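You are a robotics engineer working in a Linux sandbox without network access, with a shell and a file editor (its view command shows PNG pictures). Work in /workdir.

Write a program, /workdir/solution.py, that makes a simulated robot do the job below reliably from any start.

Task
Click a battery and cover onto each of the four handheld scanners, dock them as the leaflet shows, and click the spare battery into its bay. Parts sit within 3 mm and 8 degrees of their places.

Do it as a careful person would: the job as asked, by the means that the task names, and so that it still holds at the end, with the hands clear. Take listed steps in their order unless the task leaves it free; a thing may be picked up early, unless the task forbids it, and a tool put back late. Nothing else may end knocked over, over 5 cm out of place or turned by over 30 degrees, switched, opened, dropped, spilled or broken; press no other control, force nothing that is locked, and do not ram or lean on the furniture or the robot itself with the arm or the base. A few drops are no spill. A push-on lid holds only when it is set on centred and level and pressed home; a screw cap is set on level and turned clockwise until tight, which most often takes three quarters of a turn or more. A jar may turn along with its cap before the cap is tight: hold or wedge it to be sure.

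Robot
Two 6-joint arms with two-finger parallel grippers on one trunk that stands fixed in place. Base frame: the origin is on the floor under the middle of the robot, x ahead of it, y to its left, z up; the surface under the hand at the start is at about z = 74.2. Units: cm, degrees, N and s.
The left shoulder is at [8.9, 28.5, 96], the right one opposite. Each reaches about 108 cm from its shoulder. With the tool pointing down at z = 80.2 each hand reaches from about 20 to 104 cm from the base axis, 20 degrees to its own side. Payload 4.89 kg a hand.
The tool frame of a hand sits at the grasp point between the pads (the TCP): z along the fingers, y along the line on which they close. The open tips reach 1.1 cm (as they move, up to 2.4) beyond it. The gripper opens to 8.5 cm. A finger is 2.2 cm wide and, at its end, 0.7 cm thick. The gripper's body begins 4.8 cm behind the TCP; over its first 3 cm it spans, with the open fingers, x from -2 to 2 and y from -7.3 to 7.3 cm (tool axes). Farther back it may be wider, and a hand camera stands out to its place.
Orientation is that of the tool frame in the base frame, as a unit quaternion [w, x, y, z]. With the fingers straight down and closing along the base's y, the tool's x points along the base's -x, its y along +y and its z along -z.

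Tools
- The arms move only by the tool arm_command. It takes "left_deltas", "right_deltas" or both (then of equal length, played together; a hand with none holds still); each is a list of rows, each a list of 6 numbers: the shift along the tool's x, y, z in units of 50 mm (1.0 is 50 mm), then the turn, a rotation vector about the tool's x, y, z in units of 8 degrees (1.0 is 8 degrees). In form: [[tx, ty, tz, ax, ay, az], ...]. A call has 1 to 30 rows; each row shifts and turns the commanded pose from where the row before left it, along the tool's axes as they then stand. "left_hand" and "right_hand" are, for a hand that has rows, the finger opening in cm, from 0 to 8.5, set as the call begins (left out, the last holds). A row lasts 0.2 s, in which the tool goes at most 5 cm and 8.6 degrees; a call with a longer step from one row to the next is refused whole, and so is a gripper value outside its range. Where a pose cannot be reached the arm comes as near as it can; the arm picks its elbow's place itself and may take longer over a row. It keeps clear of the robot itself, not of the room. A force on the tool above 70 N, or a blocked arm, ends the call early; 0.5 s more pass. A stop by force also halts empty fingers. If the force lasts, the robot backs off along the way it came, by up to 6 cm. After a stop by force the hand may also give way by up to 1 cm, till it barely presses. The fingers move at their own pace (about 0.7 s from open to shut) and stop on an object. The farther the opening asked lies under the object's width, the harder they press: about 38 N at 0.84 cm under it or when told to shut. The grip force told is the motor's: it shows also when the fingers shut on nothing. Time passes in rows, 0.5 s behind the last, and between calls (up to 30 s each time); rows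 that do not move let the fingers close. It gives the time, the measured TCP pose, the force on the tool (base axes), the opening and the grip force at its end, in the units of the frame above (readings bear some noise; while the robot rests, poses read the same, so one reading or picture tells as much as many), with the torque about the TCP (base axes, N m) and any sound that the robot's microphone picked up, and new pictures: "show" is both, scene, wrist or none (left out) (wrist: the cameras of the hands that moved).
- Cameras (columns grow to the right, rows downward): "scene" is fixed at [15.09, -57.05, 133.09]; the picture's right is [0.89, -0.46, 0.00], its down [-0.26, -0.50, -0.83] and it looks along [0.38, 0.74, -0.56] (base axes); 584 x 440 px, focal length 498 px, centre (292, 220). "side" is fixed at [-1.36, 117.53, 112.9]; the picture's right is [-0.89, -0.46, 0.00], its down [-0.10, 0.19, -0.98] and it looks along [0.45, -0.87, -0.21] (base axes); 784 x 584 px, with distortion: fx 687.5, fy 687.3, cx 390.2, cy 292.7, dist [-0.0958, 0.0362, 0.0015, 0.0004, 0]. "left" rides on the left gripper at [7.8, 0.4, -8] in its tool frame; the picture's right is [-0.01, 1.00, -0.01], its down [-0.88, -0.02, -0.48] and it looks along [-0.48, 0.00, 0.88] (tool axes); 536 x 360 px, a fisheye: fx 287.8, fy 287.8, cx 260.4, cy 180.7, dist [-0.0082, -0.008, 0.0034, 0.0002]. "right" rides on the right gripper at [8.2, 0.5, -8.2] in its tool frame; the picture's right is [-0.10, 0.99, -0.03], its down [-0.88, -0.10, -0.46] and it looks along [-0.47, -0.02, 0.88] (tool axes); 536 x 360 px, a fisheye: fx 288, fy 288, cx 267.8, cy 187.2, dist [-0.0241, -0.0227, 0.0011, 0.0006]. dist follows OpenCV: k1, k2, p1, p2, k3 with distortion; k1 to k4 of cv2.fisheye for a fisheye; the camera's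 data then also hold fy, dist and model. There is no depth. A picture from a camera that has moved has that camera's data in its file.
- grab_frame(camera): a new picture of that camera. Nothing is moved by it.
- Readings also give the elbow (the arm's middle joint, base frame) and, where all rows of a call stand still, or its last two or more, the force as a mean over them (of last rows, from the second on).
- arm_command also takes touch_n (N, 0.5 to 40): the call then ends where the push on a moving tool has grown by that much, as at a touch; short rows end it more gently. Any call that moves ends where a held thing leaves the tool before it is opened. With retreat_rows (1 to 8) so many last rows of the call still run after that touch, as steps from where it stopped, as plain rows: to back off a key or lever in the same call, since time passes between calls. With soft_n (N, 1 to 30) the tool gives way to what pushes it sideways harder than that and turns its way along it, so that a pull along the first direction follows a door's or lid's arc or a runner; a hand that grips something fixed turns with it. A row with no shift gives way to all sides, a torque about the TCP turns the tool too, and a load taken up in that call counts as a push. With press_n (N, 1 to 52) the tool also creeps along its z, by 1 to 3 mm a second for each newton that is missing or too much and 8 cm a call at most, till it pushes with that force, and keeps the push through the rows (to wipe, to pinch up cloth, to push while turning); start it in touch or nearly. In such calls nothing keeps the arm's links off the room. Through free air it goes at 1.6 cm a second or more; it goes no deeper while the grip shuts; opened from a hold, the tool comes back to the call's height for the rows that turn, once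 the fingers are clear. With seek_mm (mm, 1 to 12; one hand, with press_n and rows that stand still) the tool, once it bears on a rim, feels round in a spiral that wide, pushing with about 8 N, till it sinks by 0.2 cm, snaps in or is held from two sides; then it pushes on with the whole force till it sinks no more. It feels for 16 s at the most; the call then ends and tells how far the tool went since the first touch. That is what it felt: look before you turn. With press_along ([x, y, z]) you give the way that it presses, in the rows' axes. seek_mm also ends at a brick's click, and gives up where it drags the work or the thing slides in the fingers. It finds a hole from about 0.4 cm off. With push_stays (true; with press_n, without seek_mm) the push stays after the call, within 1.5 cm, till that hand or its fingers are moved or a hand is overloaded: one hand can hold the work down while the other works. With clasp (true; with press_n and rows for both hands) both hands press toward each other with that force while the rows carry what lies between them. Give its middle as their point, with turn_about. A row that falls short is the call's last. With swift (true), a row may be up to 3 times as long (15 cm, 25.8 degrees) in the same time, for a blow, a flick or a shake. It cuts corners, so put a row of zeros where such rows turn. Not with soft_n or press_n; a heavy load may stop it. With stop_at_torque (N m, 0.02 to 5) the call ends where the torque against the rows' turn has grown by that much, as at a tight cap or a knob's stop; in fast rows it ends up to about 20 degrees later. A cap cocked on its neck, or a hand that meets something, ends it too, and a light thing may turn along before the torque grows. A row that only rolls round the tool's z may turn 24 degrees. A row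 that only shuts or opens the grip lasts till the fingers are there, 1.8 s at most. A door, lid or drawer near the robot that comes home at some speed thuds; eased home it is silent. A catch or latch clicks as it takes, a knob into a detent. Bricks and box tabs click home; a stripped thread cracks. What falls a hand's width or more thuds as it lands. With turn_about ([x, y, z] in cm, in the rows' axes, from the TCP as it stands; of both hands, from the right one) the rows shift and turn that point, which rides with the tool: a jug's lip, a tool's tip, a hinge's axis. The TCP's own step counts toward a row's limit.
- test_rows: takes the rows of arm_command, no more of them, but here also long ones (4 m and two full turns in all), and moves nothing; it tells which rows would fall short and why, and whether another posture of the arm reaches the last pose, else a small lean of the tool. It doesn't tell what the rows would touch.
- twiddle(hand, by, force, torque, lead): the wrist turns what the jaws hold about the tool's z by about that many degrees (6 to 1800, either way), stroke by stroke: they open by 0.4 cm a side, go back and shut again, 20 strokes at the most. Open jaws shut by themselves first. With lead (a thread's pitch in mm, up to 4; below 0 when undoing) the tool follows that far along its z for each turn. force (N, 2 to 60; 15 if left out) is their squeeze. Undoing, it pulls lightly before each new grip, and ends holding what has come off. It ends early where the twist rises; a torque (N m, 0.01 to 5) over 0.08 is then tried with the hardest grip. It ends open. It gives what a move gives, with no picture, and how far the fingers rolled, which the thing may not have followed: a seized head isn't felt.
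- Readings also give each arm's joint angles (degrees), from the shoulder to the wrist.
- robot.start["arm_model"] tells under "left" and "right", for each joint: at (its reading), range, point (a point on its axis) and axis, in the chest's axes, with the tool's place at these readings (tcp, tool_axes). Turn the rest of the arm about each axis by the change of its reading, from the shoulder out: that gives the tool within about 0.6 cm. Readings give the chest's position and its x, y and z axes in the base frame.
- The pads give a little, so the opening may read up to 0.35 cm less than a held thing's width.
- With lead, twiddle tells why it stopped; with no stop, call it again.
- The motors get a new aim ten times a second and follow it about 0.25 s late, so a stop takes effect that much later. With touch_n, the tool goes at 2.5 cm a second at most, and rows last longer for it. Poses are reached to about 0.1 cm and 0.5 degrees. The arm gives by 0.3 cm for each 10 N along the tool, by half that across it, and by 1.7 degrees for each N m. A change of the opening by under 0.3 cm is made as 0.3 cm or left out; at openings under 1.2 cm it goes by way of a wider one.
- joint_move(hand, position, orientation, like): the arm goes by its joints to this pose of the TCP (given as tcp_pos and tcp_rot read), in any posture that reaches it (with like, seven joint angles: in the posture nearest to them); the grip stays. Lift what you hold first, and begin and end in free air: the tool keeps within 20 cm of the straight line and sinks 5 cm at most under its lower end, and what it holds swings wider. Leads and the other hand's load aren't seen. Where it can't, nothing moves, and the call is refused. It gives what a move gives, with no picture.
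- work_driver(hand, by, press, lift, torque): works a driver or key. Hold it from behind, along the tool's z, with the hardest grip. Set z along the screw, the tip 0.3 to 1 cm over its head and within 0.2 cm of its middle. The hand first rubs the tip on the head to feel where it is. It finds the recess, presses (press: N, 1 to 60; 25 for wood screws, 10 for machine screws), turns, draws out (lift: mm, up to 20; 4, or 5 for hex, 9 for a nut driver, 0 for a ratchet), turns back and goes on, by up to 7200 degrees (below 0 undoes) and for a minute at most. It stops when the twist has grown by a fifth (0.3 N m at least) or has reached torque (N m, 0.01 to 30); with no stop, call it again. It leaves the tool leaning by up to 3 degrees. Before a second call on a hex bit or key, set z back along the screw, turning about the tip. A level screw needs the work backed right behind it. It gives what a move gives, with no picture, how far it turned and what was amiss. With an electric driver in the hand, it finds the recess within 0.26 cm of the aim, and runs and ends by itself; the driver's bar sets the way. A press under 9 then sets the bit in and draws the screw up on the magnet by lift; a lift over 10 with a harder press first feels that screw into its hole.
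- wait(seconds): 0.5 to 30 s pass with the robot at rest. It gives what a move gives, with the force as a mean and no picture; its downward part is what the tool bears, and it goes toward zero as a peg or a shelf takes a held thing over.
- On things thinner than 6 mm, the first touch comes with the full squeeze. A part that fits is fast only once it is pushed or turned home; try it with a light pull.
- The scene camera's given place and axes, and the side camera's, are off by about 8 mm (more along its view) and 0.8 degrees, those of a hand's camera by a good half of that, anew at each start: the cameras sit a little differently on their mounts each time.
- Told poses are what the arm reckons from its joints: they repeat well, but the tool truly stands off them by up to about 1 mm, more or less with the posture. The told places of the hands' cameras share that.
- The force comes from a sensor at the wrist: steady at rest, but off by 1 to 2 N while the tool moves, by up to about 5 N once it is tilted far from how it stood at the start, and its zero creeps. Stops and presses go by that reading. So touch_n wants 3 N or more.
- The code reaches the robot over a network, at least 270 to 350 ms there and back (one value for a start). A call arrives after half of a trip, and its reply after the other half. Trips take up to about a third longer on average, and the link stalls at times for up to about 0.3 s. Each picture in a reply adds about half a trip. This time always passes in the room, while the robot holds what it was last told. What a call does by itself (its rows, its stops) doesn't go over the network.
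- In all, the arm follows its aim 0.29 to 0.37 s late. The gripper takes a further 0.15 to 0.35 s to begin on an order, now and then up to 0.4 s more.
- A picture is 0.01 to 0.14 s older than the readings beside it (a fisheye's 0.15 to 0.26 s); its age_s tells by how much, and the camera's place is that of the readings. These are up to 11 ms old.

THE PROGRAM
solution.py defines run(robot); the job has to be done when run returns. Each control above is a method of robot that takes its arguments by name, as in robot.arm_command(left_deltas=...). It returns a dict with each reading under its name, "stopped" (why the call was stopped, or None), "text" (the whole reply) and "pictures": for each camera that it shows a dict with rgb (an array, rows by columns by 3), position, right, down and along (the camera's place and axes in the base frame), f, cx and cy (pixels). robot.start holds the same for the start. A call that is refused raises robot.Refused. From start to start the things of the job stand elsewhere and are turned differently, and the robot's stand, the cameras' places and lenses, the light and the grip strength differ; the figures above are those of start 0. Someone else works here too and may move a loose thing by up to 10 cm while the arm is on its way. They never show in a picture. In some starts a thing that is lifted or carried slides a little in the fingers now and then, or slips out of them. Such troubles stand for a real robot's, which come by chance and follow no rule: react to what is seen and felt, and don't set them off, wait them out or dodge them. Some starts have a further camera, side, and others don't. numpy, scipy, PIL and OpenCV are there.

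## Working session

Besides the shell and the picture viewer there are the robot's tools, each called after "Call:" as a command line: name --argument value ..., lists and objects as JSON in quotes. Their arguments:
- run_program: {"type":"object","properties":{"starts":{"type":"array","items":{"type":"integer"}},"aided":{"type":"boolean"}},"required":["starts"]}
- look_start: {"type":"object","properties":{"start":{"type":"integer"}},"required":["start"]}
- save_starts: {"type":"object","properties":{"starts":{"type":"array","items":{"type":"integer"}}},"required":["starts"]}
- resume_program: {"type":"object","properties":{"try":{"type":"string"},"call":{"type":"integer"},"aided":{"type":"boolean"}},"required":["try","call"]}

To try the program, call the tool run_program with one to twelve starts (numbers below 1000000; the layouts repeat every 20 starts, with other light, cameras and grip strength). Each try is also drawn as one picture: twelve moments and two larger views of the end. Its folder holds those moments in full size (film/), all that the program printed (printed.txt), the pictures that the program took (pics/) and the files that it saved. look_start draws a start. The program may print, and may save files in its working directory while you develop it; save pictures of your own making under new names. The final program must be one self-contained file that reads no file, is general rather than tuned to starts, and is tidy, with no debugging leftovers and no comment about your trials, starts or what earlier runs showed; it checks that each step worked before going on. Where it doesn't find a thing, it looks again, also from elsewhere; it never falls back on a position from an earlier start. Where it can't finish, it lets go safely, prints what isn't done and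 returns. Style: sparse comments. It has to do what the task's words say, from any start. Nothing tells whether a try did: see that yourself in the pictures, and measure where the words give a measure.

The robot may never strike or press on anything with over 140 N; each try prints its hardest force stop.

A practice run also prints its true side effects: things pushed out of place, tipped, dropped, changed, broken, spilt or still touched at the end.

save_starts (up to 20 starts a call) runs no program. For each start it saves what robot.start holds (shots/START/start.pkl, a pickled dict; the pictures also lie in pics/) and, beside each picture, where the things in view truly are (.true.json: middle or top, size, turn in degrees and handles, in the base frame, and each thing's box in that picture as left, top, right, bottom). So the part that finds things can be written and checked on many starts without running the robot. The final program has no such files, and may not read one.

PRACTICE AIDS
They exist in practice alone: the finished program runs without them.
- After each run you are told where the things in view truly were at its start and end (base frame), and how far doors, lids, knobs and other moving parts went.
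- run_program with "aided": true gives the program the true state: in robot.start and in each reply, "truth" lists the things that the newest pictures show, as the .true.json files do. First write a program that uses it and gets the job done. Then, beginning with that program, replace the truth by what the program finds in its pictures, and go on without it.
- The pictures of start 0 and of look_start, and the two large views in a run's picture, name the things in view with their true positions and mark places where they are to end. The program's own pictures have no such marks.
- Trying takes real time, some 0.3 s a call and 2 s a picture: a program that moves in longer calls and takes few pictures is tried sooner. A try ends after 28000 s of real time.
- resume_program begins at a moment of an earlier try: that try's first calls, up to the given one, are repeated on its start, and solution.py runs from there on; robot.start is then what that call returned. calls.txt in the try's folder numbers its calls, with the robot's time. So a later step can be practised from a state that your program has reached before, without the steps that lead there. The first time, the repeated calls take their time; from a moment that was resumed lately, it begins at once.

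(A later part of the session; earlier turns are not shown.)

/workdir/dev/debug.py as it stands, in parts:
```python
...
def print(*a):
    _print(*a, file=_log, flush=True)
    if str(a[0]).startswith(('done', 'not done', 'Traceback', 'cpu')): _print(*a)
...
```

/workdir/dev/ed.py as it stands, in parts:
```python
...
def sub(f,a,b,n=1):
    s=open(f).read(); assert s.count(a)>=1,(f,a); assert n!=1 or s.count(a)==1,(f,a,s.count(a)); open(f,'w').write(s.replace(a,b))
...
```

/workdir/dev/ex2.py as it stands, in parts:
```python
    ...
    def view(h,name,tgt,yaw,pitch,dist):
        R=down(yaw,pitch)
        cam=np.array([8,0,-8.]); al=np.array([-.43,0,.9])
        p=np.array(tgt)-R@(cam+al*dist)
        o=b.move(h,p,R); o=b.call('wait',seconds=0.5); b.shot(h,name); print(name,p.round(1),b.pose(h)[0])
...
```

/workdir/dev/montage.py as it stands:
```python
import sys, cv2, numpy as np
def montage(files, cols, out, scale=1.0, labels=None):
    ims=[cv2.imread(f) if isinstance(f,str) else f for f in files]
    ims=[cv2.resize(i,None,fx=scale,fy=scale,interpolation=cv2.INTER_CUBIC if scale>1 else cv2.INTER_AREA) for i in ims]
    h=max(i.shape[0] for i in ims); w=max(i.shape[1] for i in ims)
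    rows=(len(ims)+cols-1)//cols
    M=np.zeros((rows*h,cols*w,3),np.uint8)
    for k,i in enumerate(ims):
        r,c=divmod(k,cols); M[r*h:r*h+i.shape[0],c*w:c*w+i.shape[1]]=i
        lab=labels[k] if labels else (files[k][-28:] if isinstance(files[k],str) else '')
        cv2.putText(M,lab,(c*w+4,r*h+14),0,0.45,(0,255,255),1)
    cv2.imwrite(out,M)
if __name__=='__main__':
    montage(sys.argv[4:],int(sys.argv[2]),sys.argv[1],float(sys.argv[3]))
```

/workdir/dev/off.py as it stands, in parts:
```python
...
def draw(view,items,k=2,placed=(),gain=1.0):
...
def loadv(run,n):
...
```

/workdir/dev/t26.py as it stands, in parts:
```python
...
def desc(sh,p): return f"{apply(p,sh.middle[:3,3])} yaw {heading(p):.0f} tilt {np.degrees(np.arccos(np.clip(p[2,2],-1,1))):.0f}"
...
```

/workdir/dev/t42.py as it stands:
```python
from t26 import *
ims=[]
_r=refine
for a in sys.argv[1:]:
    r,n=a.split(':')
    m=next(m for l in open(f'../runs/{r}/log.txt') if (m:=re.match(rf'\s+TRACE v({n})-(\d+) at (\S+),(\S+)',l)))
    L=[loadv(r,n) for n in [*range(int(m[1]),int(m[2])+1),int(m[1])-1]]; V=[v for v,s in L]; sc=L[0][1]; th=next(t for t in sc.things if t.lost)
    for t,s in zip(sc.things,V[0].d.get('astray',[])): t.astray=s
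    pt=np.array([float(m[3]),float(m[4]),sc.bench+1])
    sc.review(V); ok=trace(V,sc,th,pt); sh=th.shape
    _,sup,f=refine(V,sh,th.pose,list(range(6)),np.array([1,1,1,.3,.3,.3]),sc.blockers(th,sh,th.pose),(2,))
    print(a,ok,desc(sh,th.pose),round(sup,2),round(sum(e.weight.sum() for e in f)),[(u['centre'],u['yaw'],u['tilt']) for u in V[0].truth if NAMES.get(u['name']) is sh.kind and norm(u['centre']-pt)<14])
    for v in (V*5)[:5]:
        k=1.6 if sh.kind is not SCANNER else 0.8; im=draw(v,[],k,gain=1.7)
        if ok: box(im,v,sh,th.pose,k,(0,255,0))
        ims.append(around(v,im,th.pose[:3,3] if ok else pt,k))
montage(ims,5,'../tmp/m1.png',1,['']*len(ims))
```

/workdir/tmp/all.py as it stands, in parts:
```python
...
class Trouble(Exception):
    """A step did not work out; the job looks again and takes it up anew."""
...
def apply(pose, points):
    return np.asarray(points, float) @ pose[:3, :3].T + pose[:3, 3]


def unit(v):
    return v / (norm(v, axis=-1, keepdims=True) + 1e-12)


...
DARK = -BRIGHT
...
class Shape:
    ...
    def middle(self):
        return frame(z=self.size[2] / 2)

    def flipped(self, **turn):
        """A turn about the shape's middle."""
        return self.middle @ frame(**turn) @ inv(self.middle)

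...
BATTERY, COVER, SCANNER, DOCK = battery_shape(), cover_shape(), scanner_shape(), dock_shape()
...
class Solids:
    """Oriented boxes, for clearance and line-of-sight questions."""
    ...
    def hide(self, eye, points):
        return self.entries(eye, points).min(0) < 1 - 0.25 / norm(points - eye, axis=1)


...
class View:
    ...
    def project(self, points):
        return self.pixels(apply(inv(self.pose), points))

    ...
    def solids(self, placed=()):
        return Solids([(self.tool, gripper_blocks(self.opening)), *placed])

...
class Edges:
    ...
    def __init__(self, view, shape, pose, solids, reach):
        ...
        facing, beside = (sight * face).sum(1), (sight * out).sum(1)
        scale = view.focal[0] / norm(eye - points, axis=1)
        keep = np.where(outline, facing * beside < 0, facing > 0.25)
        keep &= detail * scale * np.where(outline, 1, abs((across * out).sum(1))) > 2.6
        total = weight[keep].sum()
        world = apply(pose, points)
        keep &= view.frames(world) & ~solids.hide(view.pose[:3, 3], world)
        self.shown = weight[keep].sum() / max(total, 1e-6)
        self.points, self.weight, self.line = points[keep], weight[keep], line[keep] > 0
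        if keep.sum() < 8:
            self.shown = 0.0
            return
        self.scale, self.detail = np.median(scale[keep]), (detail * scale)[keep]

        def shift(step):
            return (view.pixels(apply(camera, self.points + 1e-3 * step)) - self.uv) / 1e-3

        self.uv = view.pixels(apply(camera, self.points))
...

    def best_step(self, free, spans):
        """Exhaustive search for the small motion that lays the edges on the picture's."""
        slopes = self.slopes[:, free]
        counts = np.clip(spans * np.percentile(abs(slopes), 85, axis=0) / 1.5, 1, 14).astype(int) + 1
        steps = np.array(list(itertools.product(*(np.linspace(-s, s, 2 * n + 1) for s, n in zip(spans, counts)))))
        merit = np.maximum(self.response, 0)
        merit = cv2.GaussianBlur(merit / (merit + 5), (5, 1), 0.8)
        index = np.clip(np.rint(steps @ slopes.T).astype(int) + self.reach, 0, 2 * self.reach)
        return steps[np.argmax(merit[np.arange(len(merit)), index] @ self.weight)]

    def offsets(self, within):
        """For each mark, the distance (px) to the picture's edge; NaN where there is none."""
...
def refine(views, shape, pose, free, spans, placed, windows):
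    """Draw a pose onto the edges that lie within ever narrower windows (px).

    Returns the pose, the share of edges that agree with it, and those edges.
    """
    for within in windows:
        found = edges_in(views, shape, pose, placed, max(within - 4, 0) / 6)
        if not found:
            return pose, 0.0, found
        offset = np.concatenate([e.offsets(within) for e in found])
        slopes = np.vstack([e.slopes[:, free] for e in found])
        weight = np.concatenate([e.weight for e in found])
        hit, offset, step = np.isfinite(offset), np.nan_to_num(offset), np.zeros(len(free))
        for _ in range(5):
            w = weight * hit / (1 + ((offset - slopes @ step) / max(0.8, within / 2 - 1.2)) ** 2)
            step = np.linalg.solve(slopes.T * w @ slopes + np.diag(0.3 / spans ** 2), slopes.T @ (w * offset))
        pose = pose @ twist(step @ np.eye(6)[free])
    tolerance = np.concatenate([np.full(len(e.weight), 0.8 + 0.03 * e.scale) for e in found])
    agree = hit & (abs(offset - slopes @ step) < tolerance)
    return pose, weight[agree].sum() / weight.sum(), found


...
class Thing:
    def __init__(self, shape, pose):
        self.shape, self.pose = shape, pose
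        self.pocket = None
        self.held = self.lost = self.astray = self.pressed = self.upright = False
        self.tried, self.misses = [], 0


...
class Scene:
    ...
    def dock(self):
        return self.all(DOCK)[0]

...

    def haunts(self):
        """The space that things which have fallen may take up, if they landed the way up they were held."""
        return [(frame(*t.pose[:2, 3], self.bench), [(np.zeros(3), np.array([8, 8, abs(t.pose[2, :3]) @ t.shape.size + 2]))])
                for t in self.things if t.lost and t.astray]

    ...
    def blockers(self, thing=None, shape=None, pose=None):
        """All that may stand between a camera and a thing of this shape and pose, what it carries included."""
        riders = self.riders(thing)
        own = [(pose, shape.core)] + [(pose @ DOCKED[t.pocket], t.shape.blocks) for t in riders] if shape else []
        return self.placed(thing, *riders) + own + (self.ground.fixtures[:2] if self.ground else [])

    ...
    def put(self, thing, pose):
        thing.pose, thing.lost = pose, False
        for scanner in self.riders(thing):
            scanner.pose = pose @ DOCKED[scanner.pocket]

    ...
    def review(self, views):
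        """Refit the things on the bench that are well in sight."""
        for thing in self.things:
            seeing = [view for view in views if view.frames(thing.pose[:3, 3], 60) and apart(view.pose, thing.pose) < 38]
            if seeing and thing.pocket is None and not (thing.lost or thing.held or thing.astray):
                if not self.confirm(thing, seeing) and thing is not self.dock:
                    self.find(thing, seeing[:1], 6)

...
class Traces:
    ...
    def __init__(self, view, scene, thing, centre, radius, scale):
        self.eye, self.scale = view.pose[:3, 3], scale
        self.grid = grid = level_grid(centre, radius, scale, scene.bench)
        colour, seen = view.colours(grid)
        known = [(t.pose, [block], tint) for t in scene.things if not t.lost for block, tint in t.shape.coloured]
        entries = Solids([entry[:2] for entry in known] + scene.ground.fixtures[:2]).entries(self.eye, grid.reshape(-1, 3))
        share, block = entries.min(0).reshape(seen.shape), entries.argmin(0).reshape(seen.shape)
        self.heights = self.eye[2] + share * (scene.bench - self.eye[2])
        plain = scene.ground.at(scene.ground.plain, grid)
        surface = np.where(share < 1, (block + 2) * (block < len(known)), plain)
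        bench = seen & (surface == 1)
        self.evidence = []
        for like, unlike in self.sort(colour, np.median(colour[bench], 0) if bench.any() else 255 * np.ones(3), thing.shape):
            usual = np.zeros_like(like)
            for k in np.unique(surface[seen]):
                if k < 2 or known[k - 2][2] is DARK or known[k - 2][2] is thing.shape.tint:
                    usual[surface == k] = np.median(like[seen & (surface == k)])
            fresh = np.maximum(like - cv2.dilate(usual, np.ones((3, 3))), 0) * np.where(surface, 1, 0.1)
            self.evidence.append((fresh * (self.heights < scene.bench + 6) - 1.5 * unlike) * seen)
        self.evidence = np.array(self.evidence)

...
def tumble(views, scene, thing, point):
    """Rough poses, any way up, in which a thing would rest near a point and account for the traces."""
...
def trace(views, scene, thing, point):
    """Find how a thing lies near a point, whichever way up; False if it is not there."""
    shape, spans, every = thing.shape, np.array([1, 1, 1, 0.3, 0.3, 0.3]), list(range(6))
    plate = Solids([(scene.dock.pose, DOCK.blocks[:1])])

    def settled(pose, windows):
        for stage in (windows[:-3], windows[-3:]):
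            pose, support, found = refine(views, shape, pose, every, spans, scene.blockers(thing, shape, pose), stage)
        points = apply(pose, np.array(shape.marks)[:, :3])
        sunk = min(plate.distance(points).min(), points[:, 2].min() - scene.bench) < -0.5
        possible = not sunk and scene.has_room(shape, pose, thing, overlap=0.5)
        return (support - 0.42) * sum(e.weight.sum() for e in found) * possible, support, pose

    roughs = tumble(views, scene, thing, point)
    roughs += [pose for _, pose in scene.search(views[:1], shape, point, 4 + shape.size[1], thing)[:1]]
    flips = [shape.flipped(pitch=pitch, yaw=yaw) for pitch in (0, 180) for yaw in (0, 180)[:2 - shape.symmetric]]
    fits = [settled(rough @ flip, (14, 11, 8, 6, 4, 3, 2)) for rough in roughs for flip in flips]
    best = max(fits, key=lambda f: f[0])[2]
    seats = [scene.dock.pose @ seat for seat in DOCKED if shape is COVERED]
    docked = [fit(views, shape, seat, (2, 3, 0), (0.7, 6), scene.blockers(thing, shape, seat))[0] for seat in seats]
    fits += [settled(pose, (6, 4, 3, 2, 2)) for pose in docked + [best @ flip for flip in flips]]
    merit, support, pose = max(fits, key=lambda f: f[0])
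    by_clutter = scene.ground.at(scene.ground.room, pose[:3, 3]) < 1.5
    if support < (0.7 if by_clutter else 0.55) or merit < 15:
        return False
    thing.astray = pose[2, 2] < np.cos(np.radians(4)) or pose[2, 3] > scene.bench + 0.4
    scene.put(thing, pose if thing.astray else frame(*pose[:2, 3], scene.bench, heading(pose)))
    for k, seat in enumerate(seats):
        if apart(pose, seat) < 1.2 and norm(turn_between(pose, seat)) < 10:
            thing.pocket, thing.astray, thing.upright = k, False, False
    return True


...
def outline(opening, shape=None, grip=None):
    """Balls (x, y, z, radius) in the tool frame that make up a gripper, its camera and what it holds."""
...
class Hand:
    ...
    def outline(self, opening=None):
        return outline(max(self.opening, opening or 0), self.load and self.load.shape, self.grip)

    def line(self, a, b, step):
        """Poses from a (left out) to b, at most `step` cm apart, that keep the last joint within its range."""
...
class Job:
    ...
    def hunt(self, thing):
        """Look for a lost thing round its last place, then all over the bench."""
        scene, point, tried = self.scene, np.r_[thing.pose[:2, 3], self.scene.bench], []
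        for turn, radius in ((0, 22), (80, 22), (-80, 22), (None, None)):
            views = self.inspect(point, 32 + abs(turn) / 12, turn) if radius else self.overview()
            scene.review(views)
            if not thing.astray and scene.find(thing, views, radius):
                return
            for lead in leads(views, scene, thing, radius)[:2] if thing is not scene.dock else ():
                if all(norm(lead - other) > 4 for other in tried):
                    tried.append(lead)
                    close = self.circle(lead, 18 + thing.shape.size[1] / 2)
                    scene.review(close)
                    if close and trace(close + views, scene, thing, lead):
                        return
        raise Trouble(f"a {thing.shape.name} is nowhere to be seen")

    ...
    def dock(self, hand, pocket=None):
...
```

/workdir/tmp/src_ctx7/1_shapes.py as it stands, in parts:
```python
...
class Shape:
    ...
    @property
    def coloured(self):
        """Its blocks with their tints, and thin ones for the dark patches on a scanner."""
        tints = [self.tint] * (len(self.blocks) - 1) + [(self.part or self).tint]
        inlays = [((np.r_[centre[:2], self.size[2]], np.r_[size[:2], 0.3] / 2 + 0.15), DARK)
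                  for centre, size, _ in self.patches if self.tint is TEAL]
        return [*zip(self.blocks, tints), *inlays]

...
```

```bash
cd /workdir/dev && export OMP_NUM_THREADS=1 && grep -n "TRACE\|HUNT\|hunt" ../runs/034_start281/log.txt | sed -n 1,30p | cut -c1-200; python3 t31.py 034_start281:64:65,66,67,68,64
```

```text
30:[226s #73] hunt BATTERY(59.6,-12.8,-103)
36:    TRACE v22-25 at 66.6,-17.2 True BATTERY(66.1,-17.4,120) z 2.2 tilt 164 err [-0.02  0.04  0.04] yaw -0.7 tilt 165
41:[270s #88] hunt BATTERY(66.1,-17.4,120)
47:    TRACE v27-30 at 66.4,-17.5 True BATTERY(66.1,-17.4,-60) z 2.2 tilt 165 err [-0.01  0.06  0.  ] yaw -0.6 tilt 165
53:[340s #109] hunt BATTERY(57.3,10.2,-33)
59:    TRACE v32-35 at 56.7,10.2 True BATTERY(57.2,10.3,100) z 1.9 tilt 90 err [ 0.05  0.   -0.02] yaw -50.3 tilt 90
80:[467s #154] hunt BATTERY(90.7,-4.9,152)
86:    TRACE v41-42 at 91.8,-1.2 True BATTERY(92.2,-2.2,-174) z 2.9 tilt 90 err [-0.03 -0.   -0.  ] yaw 1.2 tilt 90
118:[642s #216] hunt COVER(54.0,-21.0,164)
124:    TRACE v51-54 at 53.4,-26.3 True COVER(53.6,-25.3,-141) z 1.9 tilt 49 err [ 0.03 -0.01  0.05] yaw 0.3 tilt 49
141:[742s #251] hunt COVER(59.9,6.8,-48)
147:    TRACE v59-62 at 60.8,5.0 True COVER(60.8,5.1,-73) z 0.0 tilt 0 err [ 0.02 -0.01 -0.05] yaw 0.1 tilt 0
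153:[802s #270] hunt COVER(59.7,-16.0,-125)
159:    TRACE v65-68 at 59.5,-17.5 False COVER(59.7,-16.0,-125) z 5.8 tilt 0 err [0.86 1.72 4.16] yaw -19.9 tilt 122
170:[868s #294] hunt COVER(59.7,-16.0,-125)
176:    TRACE v76-79 at 59.0,-17.5 False COVER(59.7,-16.0,-125) z 5.8 tilt 0 err [0.86 1.72 4.16] yaw -19.9 tilt 122
187:[940s #318] hunt COVER(59.7,-16.0,-125)
193:    TRACE v87-90 at 59.5,-17.5 False COVER(59.7,-16.0,-125) z 5.8 tilt 0 err [0.86 1.72 4.16] yaw -19.9 tilt 122
204:[1014s #342] hunt COVER(59.7,-16.0,-125)
210:    TRACE v98-101 at 59.0,-17.0 False COVER(59.7,-16.0,-125) z 5.8 tilt 0 err [0.86 1.72 4.16] yaw -19.9 tilt 122
221:[1087s #366] hunt COVER(59.7,-16.0,-125)
227:    TRACE v109-112 at 59.0,-17.5 False COVER(59.7,-16.0,-125) z 5.8 tilt 0 err [0.86 1.72 4.16] yaw -19.9 tilt 122
238:[1159s #390] hunt COVER(59.7,-16.0,-125)
244:    TRACE v120-123 at 59.0,-17.5 False COVER(59.7,-16.0,-125) z 5.8 tilt 0 err [0.86 1.72 4.16] yaw -19.9 tilt 122
255:[1231s #414] hunt COVER(59.7,-16.0,-125)
261:    TRACE v131-134 at 59.0,-17.5 False COVER(59.7,-16.0,-125) z 5.8 tilt 0 err [0.86 1.72 4.16] yaw -19.9 tilt 122
272:[1304s #438] hunt COVER(59.7,-16.0,-125)
278:    TRACE v142-145 at 59.0,-17.5 False COVER(59.7,-16.0,-125) z 5.8 tilt 0 err [0.86 1.72 4.16] yaw -19.9 tilt 122
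289:[1379s #462] hunt COVER(59.7,-16.0,-125)
295:    TRACE v153-156 at 59.5,-17.5 False COVER(59.7,-16.0,-125) z 5.8 tilt 0 err [0.86 1.72 4.16] yaw -19.9 tilt 122
034_start281:64:65,66,67,68,64 drop [ 59.66 -15.98] leads [[59.5, -17.5], [59.7, -16.0], [48.9, -37.2], [66.7, -0.7]]
     [ 58.35 -17.78  76.53] yaw -98 tilt 44
     [ 57.99 -17.77  77.06] yaw 108 tilt 130
     [ 58.19 -18.48  76.94] yaw 168 tilt 44
   False None [ 59.66 -15.98  80.64] yaw -125 tilt 0 truth [58.8, -17.7, 76.5] 75.0 122 4.6s
```

View /workdir/tmp/m1.png

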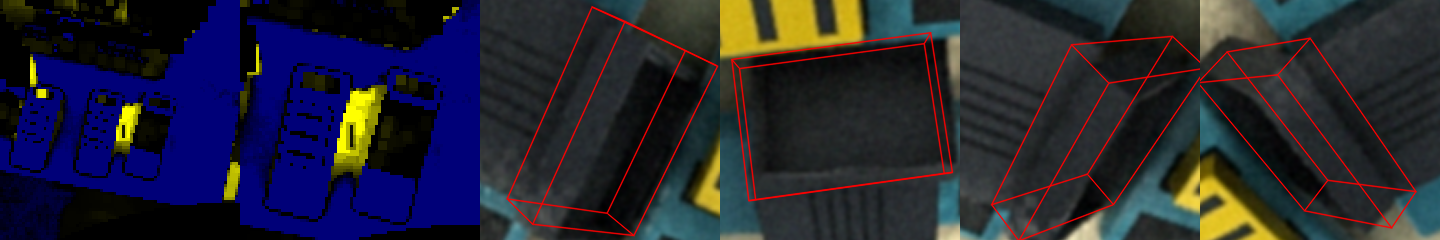

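```bash
cd /workdir/dev && export OMP_NUM_THREADS=1 && cat t26.py | head -40; cat > t44.py <<'E'
from t26 import *
r,ns=sys.argv[1].split(':'); L=[loadv(r,int(n)) for n in ns.split(',')]; V=[v for v,s in L]; sc=L[0][1]; th=next(t for t in sc.things if t.lost)
pt=np.array([*map(float,sys.argv[2].split(',')),sc.bench+1]); sc.review(V[:-1]); shape=th.shape
spans=np.array([1,1,1,.3,.3,.3]); every=list(range(6))
def settled(pose,windows):
    for stage in (windows[:-3], windows[-3:]):
        pose, support, found = refine(V, shape, pose, every, spans, sc.blockers(th, shape, pose), stage)
    return (support-0.42)*sum(e.weight.sum() for e in found),support,sum(e.weight.sum() for e in found),pose
R=tumble(V,sc,th,pt)
flips = [shape.flipped(pitch=pitch) for pitch in (0, 180)]
F=sorted([settled(r@f,(14,11,8,6,4,3,2)) for r in R for f in flips],key=lambda f:-f[0])
for f in F[:8]: print(np.round(f[:3],2),desc(shape,f[3]))
ims=[]
for f in F[:2]:
    for v in V[:4]:
        k=3; im=draw(v,[(shape,f[3])],k,sc.blockers(th,shape,f[3]),gain=2.0)
        uv=v.project(apply(f[3],shape.middle[:3,3]))*k; x,y=uv.astype(int); im=cv2.copyMakeBorder(im,200,200,200,200,0); ims.append(im[y:y+400,x:x+400])
montage(ims,4,'../tmp/m1.png',1,['']*len(ims))
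E
python3 t44.py 034_start281:65,66,67,68,64 59.5,-17.5
```

```text
from off import *
# evidence + tumble on saved cases:  run:n1,n2,..
def box(im,v,shape,pose,k,c):
    for ce,h in shape.blocks:
        P=np.array(list(itertools.product((-1,1),repeat=3))); uv=(v.project(apply(pose,ce+h*P))+.5)*k-.5
        for i in range(8):
            for j in range(i):
                if (P[i]!=P[j]).sum()==1: cv2.line(im,tuple((uv[i]*16).astype(int)),tuple((uv[j]*16).astype(int)),c,1,cv2.LINE_AA,4)
def ev(t):
    e=t.evidence[-1]; im=np.dstack([np.clip(-e*80,0,255),np.clip(e*255,0,255),np.clip(e*255,0,255)]).astype(np.uint8)
    return cv2.resize(im.transpose(1,0,2)[::-1,::-1],(240,240),interpolation=cv2.INTER_NEAREST)
def around(v,im,p,k,r=120):
    u=((v.project(p)+.5)*k).astype(int)+r; im=cv2.copyMakeBorder(im,r,r,r,r,0); u=np.clip(u,r,np.array(im.shape[1::-1])-r); return im[u[1]-r:u[1]+r,u[0]-r:u[0]+r]
def desc(sh,p): return f"{apply(p,sh.middle[:3,3])} yaw {heading(p):.0f} tilt {np.degrees(np.arccos(np.clip(p[2,2],-1,1))):.0f}"
if __name__=='__main__':
  ims=[]
  for a in sys.argv[1:]:
    r,ns=a.split(':'); L=[loadv(r,int(n)) for n in ns.split(',')]; V=[v for v,s in L]; sc=L[0][1]; th=next(t for t in sc.things if t.lost)
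    t=Traces(V[0],sc,th,th.pose[:3,3],24,2); pk=sorted(t.peaks(th.shape),key=lambda p:-p[0]); print(a,[(round(float(s),2),*p[:2].round().tolist()) for s,p in pk[:4]])
    u=min((u for u in V[0].truth if NAMES.get(u['name']) is th.shape.kind),key=lambda u:norm(u['centre'][:2]-pk[0][1][:2])); print('  truth',u['centre'],u['yaw'],u['tilt'])
    t0=time.time(); C=tumble(V,sc,th,pk[0][1]); print(f'  {time.time()-t0:.1f}s')
    for m,p in C[:3]: print('    ',round(m,2),desc(th.shape,p))
    ims.append(ev(t)); ims.append(ev(Traces(V[-1],sc,th,pk[0][1],8+th.shape.size[1]*.7,3)))
    for v in (V*3)[:3]:
        k=2.6 if th.shape.kind is not SCANNER else 1.3; im=draw(v,[],k,gain=1.5); box(im,v,th.shape,C[0][1],k,(0,0,255)); ims.append(around(v,im,C[0][1][:3,3],k))
  montage(ims,5,'../tmp/m1.png',1,['']*len(ims))
[ -4.59   0.39 157.6 ] [ 58.84 -17.37  76.04] yaw -105 tilt 121
[ -5.39   0.39 157.6 ] [ 58.84 -17.37  76.03] yaw 75 tilt 121
[ -5.7    0.39 188.8 ] [ 58.77 -17.68  76.55] yaw 75 tilt 123
[ -5.7    0.39 188.8 ] [ 58.77 -17.68  76.55] yaw -105 tilt 123
[ -5.7    0.39 188.8 ] [ 58.77 -17.68  76.55] yaw 75 tilt 122
[ -6.5    0.39 188.8 ] [ 58.78 -17.69  76.54] yaw 76 tilt 123
[-10.21   0.36 182.4 ] [ 58.77 -17.86  76.54] yaw -104 tilt 143
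[-10.37   0.33 110.4 ] [ 58.94 -17.84  75.65] yaw -95 tilt 164
```

View /workdir/tmp/m1.png

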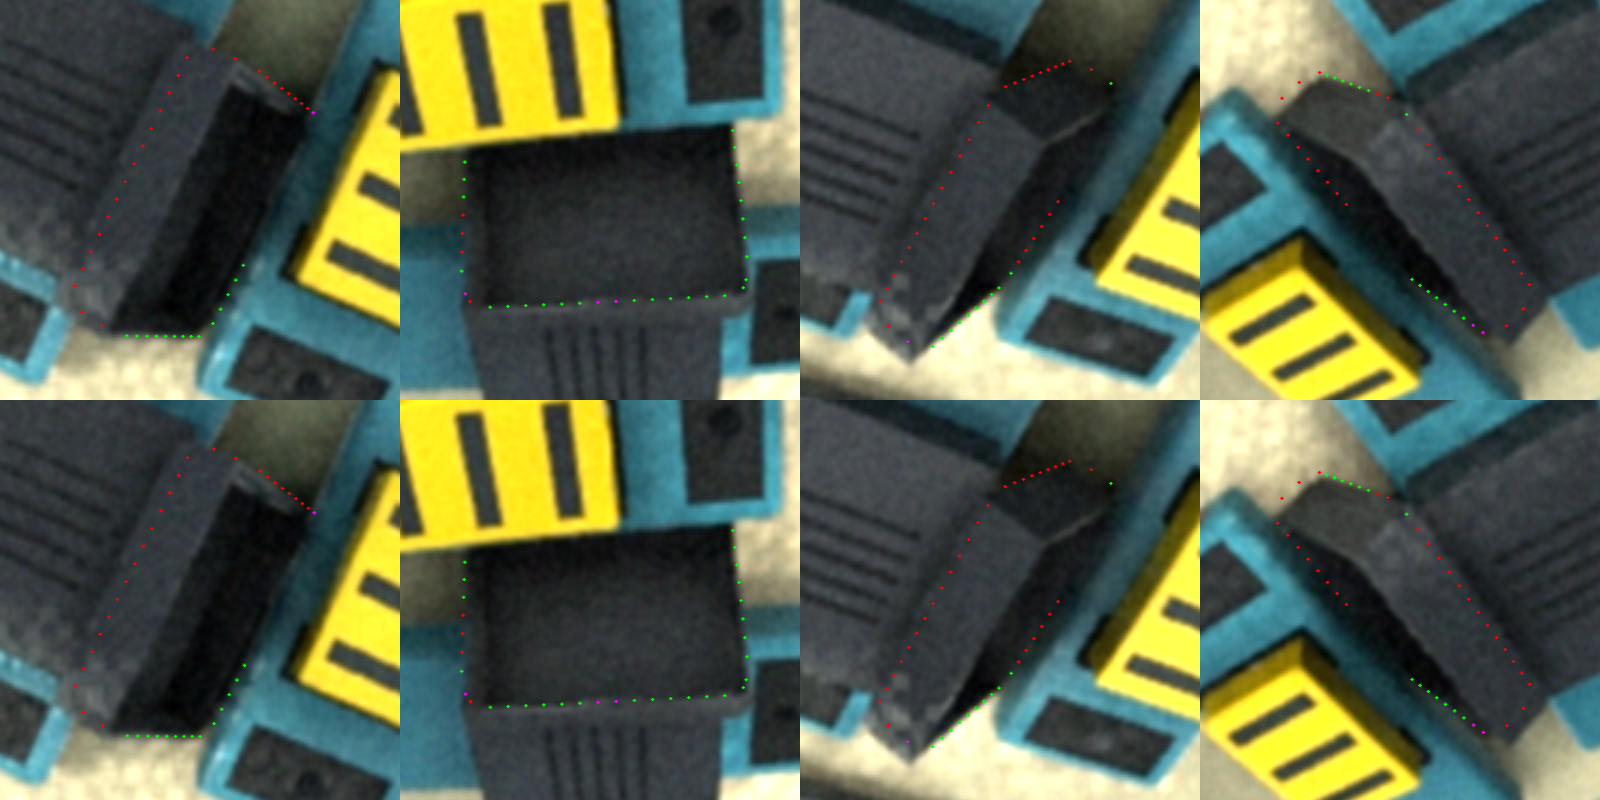

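```bash
cd /workdir/dev && cp -r src ../tmp/src_ctx8 && cat ed.py t35.py && cat debug.py | head -120
```

```text
S='src/3_scene.py'; J='src/5_job.py'; A='src/4_arm.py'; V='src/2_vision.py'; H='src/0_head.py'; P='src/1_shapes.py'
T='src/3b_trace.py'
def sub(f,a,b,n=1):
    s=open(f).read(); assert s.count(a)>=1,(f,a); assert n!=1 or s.count(a)==1,(f,a,s.count(a)); open(f,'w').write(s.replace(a,b))
def between(f,a,b,new):
    s=open(f).read(); assert s.count(a)==1,(f,a,s.count(a)); i=s.index(a); j=s.index(b,i+1) if b else len(s); open(f,'w').write(s[:i]+new+s[j:])
from t26 import *
# replay all traces of runs
ok=bad=0
for d in sorted(glob.glob('../runs/'+sys.argv[1])):
    r=d[8:]; nf=0
    for l in open(d+'/log.txt'):
        m=re.match(r'\s+TRACE v(\d+)-(\d+) at (\S+),(\S+) (\w+) (\w+)\(([-\d.]+),([-\d.]+),\S+ z (\S+) tilt (\d+)',l)
        if not m or (len(sys.argv)>2 and m[6]!=sys.argv[2]): continue
        nf=nf+1 if m[5]=='False' else 0
        if nf>3: continue
        L=[loadv(r,n) for n in [*range(int(m[1]),int(m[2])+1),int(m[1])-1]]; V=[v for v,s in L]; sc=L[0][1]; th=next(t for t in sc.things if t.lost)
        for t,s in zip(sc.things,V[0].d.get('astray',[])): t.astray=s
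        sc.review(V); res=trace(V,sc,th,np.array([float(m[3]),float(m[4]),sc.bench+1]))
        same=res==(m[5]=='True') and (not res or norm(th.pose[:3,3]-(float(m[7]),float(m[8]),float(m[9])+sc.bench))<.4)
        ok+=same; bad+=not same
        if not same or not res: print(r,m[1],m[5],m[6],m[7],m[8],m[9],m[10],'->',res,res and desc(th.shape,th.pose),flush=True)
print(ok,bad)


# ---- development instrumentation (not part of the final program)
import pickle, time, traceback
_log = open('log.txt', 'w'); _print = print
def print(*a):
    _print(*a, file=_log, flush=True)
    if str(a[0]).startswith(('done', 'not done', 'Traceback', 'cpu')): _print(*a)
np.set_printoptions(precision=2, suppress=True, linewidth=200)
_S = dict(n=0, truth=None, job=None, clock=0)
_N = {'charging dock': DOCK, 'handheld scanner': SCANNER, 'scanner battery': BATTERY, 'battery cover': COVER}
_SH = dict(BATTERY=BATTERY, COVER=COVER, SCANNER=SCANNER, DOCK=DOCK, LOADED=LOADED, COVERED=COVERED, STOCKED=STOCKED)
def _name(sh): return next((k for k, v in globals().items() if v is sh and k.isupper()), sh.name)
def _p(t): return f"{_name(t.shape)}({t.pose[0,3]:.1f},{t.pose[1,3]:.1f},{heading(t.pose):.0f})"
def _a(x):
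    if isinstance(x, Thing): return _p(x)
    if isinstance(x, Hand): return x.name
    if isinstance(x, Shape): return _name(x)
    if isinstance(x, Grip): return f"grip(w{x.width},p{x.play},lean{10*lean_cost(x.tool)**.5:.0f},c{x.cost:.1f})"
    if isinstance(x, list): return '[' + ' '.join(map(_a, x)) + ']'
    return str(x) if isinstance(x, (int, float)) else '.'
def _err(t):
    c = apply(t.pose, (0, 0, {DOCK: 2.1, BATTERY: .65, COVER: .83, SCANNER: 1.1}[t.shape.kind]))
    T = [u for u in _S['truth'] or [] if _N.get(u['name']) is t.shape.kind]
    if not T: return ''
    u = min(T, key=lambda u: norm(c - u['centre'])); m = 180 if t.shape.symmetric else 360
    return f"err {c - u['centre']} yaw {(heading(t.pose) - u['yaw'] + m / 2) % m - m / 2:.1f} tilt {u.get('tilt')}"
class _Robot:
    def __init__(s, r): s.r = r; s.start = r.start; s.calls = 0
    def __getattr__(s, k):
        f = getattr(s.r, k)
        def g(**kw):
            o = f(**kw); s.calls += 1
            if o.get('truth'): _S['truth'] = o['truth']
            if 'clock' in o: _S['clock'] = o['clock']
            for h in ('left', 'right'):
                if h + '_joint angles' in o: _S.setdefault('J' + h, []).append(o[h + '_joint angles'])
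            if k == 'grab_frame': _S['pic'] = o['pictures'][kw['camera']]
            elif kw.get('touch_n') and (o['stopped'] or o.get('heard')) or o['stopped'] or o.get('heard', 'snap') != 'snap':
                h = 'left' if 'left_deltas' in kw else 'right'
                print(f"      #{s.calls} touch_n={kw.get('touch_n')} z={o[h+'_tcp_pos'][2]} F={o[h+'_wrist_force']} op={o[h+'_opening']} heard={o.get('heard')}", '' if 'as much as was asked' in str(o['stopped']) else o['stopped'])
            return o
        return g
def _wrap(cls, name, after=None):
    f = getattr(cls, name)
    def g(self, *a, **k):
        if not after: print(f"[{_S['clock']:.0f}s #{_S['r'].calls}] {name}", *map(_a, a))
        r = f(self, *a, **k)
        if after: after(self, r, *a)
        return r
    setattr(cls, name, g)
for _n in 'survey hunt pick set_down relocate insert pass_on dock press_home overview inspect retrieve circle straighten drag'.split():
    if hasattr(Job, _n): _wrap(Job, _n)
def _look(h, v):
    _S['n'] += 1; j = _S['job']; v.number = _S['n']
    d = dict(_S['pic']); d.update(tcp=h.pose, opening=h.opening, hand=h.name, truth=_S['truth'], mount=h.mount_error, call=_S['r'].calls,
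        things=[(_name(t.shape), t.pose, t.held, t.lost, t.pocket) for t in j.scene.things], grip=h.grip and h.grip.tool, astray=[t.astray for t in j.scene.things],
        cams={g.name: g.camera for g in j.hands}, mounts={g.name: g.mount_error for g in j.hands})
    pickle.dump(d, open(f"v{_S['n']:03d}.pkl", 'wb'))
    if j.scene.ground and j.scene.ground is not _S.get('g'):
        _S['g'] = j.scene.ground; pickle.dump(j.scene.ground.__dict__, open('ground.pkl', 'wb'))
_wrap(Hand, 'look', _look)
_wrap(Hand, 'nudge', lambda h, r, *a: print(f"      #{_S['r'].calls} nudge", h.pose[:3, 3], h.force, h.clicked))
_fit = fit
def fit(*a, **k):
    r = _fit(*a, **k); _S['fit0'] = _S.get('fit'); _S['fit'] = r[1:]; return r
_bf = best_fit
def best_fit(*a):
    r = _bf(*a); _S['fit'] = r[1:]; return r
def _conf(s, r, t, v): _S.get('quiet') or print(f"    v{_S['n']} confirm {_p(t)} {r} sup {_S['fit'][0]:.2f} shown {_S['fit'][1]:.2f}", _err(t))
_wrap(Scene, 'confirm', _conf)
_wrap(Scene, 'find', lambda s, r, t, *a: print(f"    v{_S['n']} FIND {_p(t)} {r}", _err(t)))
_wrap(Scene, 'search', lambda s, r, v, sh, *a: a and print(f"    v{_S['n']} search {_name(sh)}", [(round(float(m), 2), *p[:2, 3].round(1).tolist(), round(heading(p))) for m, p in r[:3]]))
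_trace = trace
def trace(views, scene, t, point):
    r = _trace(views, scene, t, point)
    print(f"    TRACE v{views[0].number}-{_S['n']} at {point[0]:.1f},{point[1]:.1f} {r} {_p(t)} z {t.pose[2,3]-scene.bench:.1f} tilt {np.degrees(np.arccos(np.clip(t.pose[2,2],-1,1))):.0f}", _err(t)); return r
_review = Scene.review
def _rv(s, v):
    _S['quiet'] = True; _review(s, v); _S['quiet'] = False
Scene.review = _rv
_cg = Job.check_grip
def _check(self, h, v, *a):
    g = h.grip
    try: return _cg(self, h, v, *a)
    finally:
        if h.load:
            d = g.tool @ inv(h.grip.tool)
            print(f"    v{_S['n']} grip {_name(h.load.shape)} shift {d[:3,3]} turn {turn_between(np.eye(4), d)} sup {_S['fit0'][0]:.2f}/{_S['fit'][0]:.2f} shown {_S['fit'][1]:.2f}", _err(h.load) if h.load.shape.kind is not SCANNER else '')
Job.check_grip = _check
SETBACKS = (Trouble,)
_init = Job.__init__
def _ji(self, r): _S['job'] = self; _init(self, r)
Job.__init__ = _ji
_run = run
def run(robot):
    _S['r'] = r = _Robot(robot); r.Refused = robot.Refused; t = time.process_time()
    try: _run(r)
    except Exception: print(traceback.format_exc())
    for h in ('left', 'right'): print(' joints', h, np.min(_S['J' + h], 0), np.max(_S['J' + h], 0))
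    print('tilts', [(t['centre'], t['tilt']) for t in _S['truth'] or [] if t['name'] == 'handheld scanner'])
    print('cpu', round(time.process_time() - t), 'calls', r.calls, 'pics', _S['n'], 'clock', _S['clock'])
```

```bash
cd /workdir/dev && export OMP_NUM_THREADS=1 && python3 - <<'E'
from ed import *
sub(V,'''        self.points, self.weight, self.line = points[keep], weight[keep], line[keep] > 0
''','''        self.points, self.weight, self.line, self.outline = points[keep], weight[keep], line[keep] > 0, outline[keep]
''')
sub(V,'''    tolerance = np.concatenate([np.full(len(e.weight), 0.8 + 0.03 * e.scale) for e in found])
    agree = hit & (abs(offset - slopes @ step) < tolerance)
    return pose, weight[agree].sum() / weight.sum(), found
''','''    for e in found:
        e.agree = abs(e.offsets(within) - e.slopes[:, free] @ step) < 0.8 + 0.03 * e.scale
    return pose, sum(e.weight @ e.agree for e in found) / weight.sum(), found
''')
sub(V,'''    def best_step(self, free, spans):''','''    def before(self, solids):
        """Which marks lie on a part of the outline that has these solids behind it."""
        eye, points = self.view.pose[:3, 3], apply(self.pose, self.points)
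        return self.outline & solids.hide(eye, points + 3 * unit(points - eye))

    def best_step(self, free, spans):''')
sub(T,'''    plate = Solids([(scene.dock.pose, DOCK.blocks[:1])])
''','''    plate = Solids([(scene.dock.pose, DOCK.blocks[:1])])
    dark = Solids([(pose, blocks) for pose, blocks, tint in scene.coloured() if tint is DARK])
''')
sub(T,'''        return (support - 0.42) * sum(e.weight.sum() for e in found) * possible, support, pose
''','''        weights = [e.weight * (1 - 0.7 * e.before(dark) * (shape is COVER)) for e in found]
        agreeing, total = sum(w @ e.agree for w, e in zip(weights, found)), sum(w.sum() for w in weights)
        return (agreeing - 0.42 * total) * possible, agreeing / max(total, 1), pose
''')
sub(T,'''            pose, support, found = refine(''','''            pose, _, found = refine(''')
sub(T,'''        known = [(t.pose, [block], tint) for t in scene.things if not t.lost for block, tint in t.shape.coloured]
''','''        known = scene.coloured()
''')
sub(S,'''    def haunts(self):''','''    def coloured(self):
        return [(t.pose, [block], tint) for t in self.things if not t.lost for block, tint in t.shape.coloured]

    def haunts(self):''')
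sub(T,'''    by_clutter =''','''    if DBG: print(round(merit,1),round(support,2),apply(pose,shape.middle[:3,3]),round(np.degrees(np.arccos(pose[2,2]))))
    by_clutter =''')
E
sed -i 's/^src=/DBG=True\nsrc=/' off.py
python3 t42.py 034_start281:65 034_start281:76 034_start281:87 034_start281:98
```

```text
10.1 0.49 [ 58.77 -17.68  76.55] 123
034_start281:65 False [ 59.66 -15.98  80.64] yaw -125 tilt 0 0.18 498 [([57.3, -21.5, 76.7], 75.0, 0), ([58.8, -17.7, 76.5], 75.0, 122)]
7.5 0.47 [ 58.8  -17.64  76.52] 123
034_start281:76 False [ 59.66 -15.98  80.64] yaw -125 tilt 0 0.14 497 [([57.3, -21.5, 76.7], 75.0, 0), ([58.8, -17.7, 76.5], 75.0, 122)]
16.1 0.53 [ 58.76 -17.68  76.53] 122
034_start281:87 False [ 59.66 -15.98  80.64] yaw -125 tilt 0 0.17 496 [([57.3, -21.5, 76.7], 75.0, 0), ([58.8, -17.7, 76.5], 75.0, 122)]
10.9 0.49 [ 58.78 -17.68  76.56] 122
034_start281:98 False [ 59.66 -15.98  80.64] yaw -125 tilt 0 0.17 506 [([57.3, -21.5, 76.7], 75.0, 0), ([58.8, -17.7, 76.5], 75.0, 122)]
```

```bash
cd /workdir/dev && export OMP_NUM_THREADS=1 && python3 - <<'E'
from ed import *
sub(T,'''    if DBG: print(round(merit,1),round(support,2),apply(pose,shape.middle[:3,3]),round(np.degrees(np.arccos(pose[2,2]))))
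''','')
sub(T,'''    if support < (0.7 if by_clutter else 0.55) or merit < 15:
''','''    lenience = min(thing.vain_hunts, 2)
    if support < (0.7 if by_clutter else 0.55 - 0.05 * lenience) or merit < 15 - 5 * lenience:
''')
sub(S,'''        self.tried, self.misses = [], 0
''','''        self.tried, self.misses, self.vain_hunts = [], 0, 0
''')
sub(S,'''        thing.pose, thing.lost = pose, False
''','''        thing.pose, thing.lost, thing.vain_hunts = pose, False, 0
''')
sub(J,'''        raise Trouble(f"a {thing.shape.name} is nowhere to be seen")''','''        thing.vain_hunts += 1
        raise Trouble(f"a {thing.shape.name} is nowhere to be seen")''')
E
grep -l "TRACE.*COVER(" ../runs/*/log.txt | cut -d/ -f3 | tr '\n' ' '; (timeout 550 python3 t35.py '03[0-2]*' COVER > ../tmp/a.txt 2>&1 & timeout 550 python3 t35.py '03[3-4]*' COVER > ../tmp/b.txt 2>&1; wait); cat ../tmp/a.txt ../tmp/b.txt
```

```text
025_start240 025_start242 025_start243 025_start245 025_start246 025_start247 025_start250 026_start240 026_start242 026_start243 026_start244 026_start245 026_start246 026_start247 026_start250 027_start245 027_start246 027_start248 027_start249 027_start251 027_start253 027_start256 034_start271 034_start272 034_start274 034_start275 034_start276 034_start277 034_start278 034_start279 034_start281 034_start285 Traceback (most recent call last):
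  File "/workdir/dev/t35.py", line 6, in <module>
    for l in open(d+'/log.txt'):
             ~~~~^^^^^^^^^^^^^^
FileNotFoundError: [Errno 2] No such file or directory: '../runs/030_start0/log.txt'
034_start276 52 False COVER 54.9 -11.2 9.1 40 -> False False
034_start276 58 True COVER 57.0 -21.1 0.0 0 -> False False
034_start277 62 False COVER 88.4 -12.6 14.9 65 -> False False
034_start277 65 True COVER 74.5 -21.0 2.4 90 -> False False
034_start281 65 False COVER 59.7 -16.0 5.8 0 -> False False
034_start281 76 False COVER 59.7 -16.0 5.8 0 -> False False
034_start281 87 False COVER 59.7 -16.0 5.8 0 -> False False
26 2
```

```bash
cd /workdir/dev && export OMP_NUM_THREADS=1 && grep -n "TRACE v5[28]" ../runs/034_start276/log.txt; grep -n "TRACE v6[25]" ../runs/034_start277/log.txt; sed -i 's/^    by_clutter =/    if DBG: print(round(merit,1),round(support,2),apply(pose,shape.middle[:3,3]),round(np.degrees(np.arccos(pose[2,2]))))\n    by_clutter =/' src/3b_trace.py; python3 t42.py 034_start276:52 034_start276:58 034_start276:58 034_start277:62 034_start277:65 034_start277:65
```

```text
114:    TRACE v52-55 at 57.2,-22.2 False COVER(54.9,-11.2,38) z 9.1 tilt 40 err [-2.35 10.83  8.77] yaw -63.7 tilt 0
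122:    TRACE v58-61 at 54.9,-11.2 True COVER(57.0,-21.1,102) z 0.0 tilt 0 err [-0.14  0.37 -0.18] yaw -0.3 tilt 0
134:    TRACE v62-64 at 88.4,-12.6 False COVER(88.4,-12.6,71) z 14.9 tilt 65 err [13.59  8.16 12.92] yaw -28.4 tilt 90
138:    TRACE v65-68 at 82.8,-21.8 True COVER(74.5,-21.0,-97) z 2.4 tilt 90 err [ 0.09 -0.03  0.11] yaw -15.8 tilt 90
45.2 0.53 [ 57.05 -21.51  74.49] 1
034_start276:52 False [ 54.76 -10.68  83.36] yaw 38 tilt 40 0.08 246 [([57.1, -21.5, 74.6], 102.0, 0), ([66.5, -11.8, 74.6], 46.0, 0)]
51.6 0.57 [ 56.97 -21.13  74.49] 1
034_start276:58 True [ 56.96 -21.13  74.4 ] yaw 102 tilt 0 0.52 320 [([57.1, -21.5, 74.6], 102.0, 0), ([66.5, -11.8, 74.6], 46.0, 0)]
-0.0 0.14 [ 56.57 -21.75  75.47] 33
034_start276:58 False [ 54.76 -10.68  83.36] yaw 38 tilt 40 0.13 349 [([57.1, -21.5, 74.6], 102.0, 0), ([66.5, -11.8, 74.6], 46.0, 0)]
6.5 0.47 [80.88 -8.09 79.38] 160
034_start277:62 False [ 88.   -11.95  89.01] yaw 71 tilt 65 0.06 171 []
95.7 0.91 [ 74.48 -20.15  76.2 ] 90
034_start277:65 True [ 74.48 -20.15  76.2 ] yaw -85 tilt 90 0.91 197 [([74.4, -20.1, 76.1], -81.0, 90)]
95.7 0.91 [ 74.48 -20.15  76.2 ] 90
034_start277:65 True [ 74.48 -20.15  76.2 ] yaw 95 tilt 90 0.91 197 [([74.4, -20.1, 76.1], -81.0, 90)]
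```

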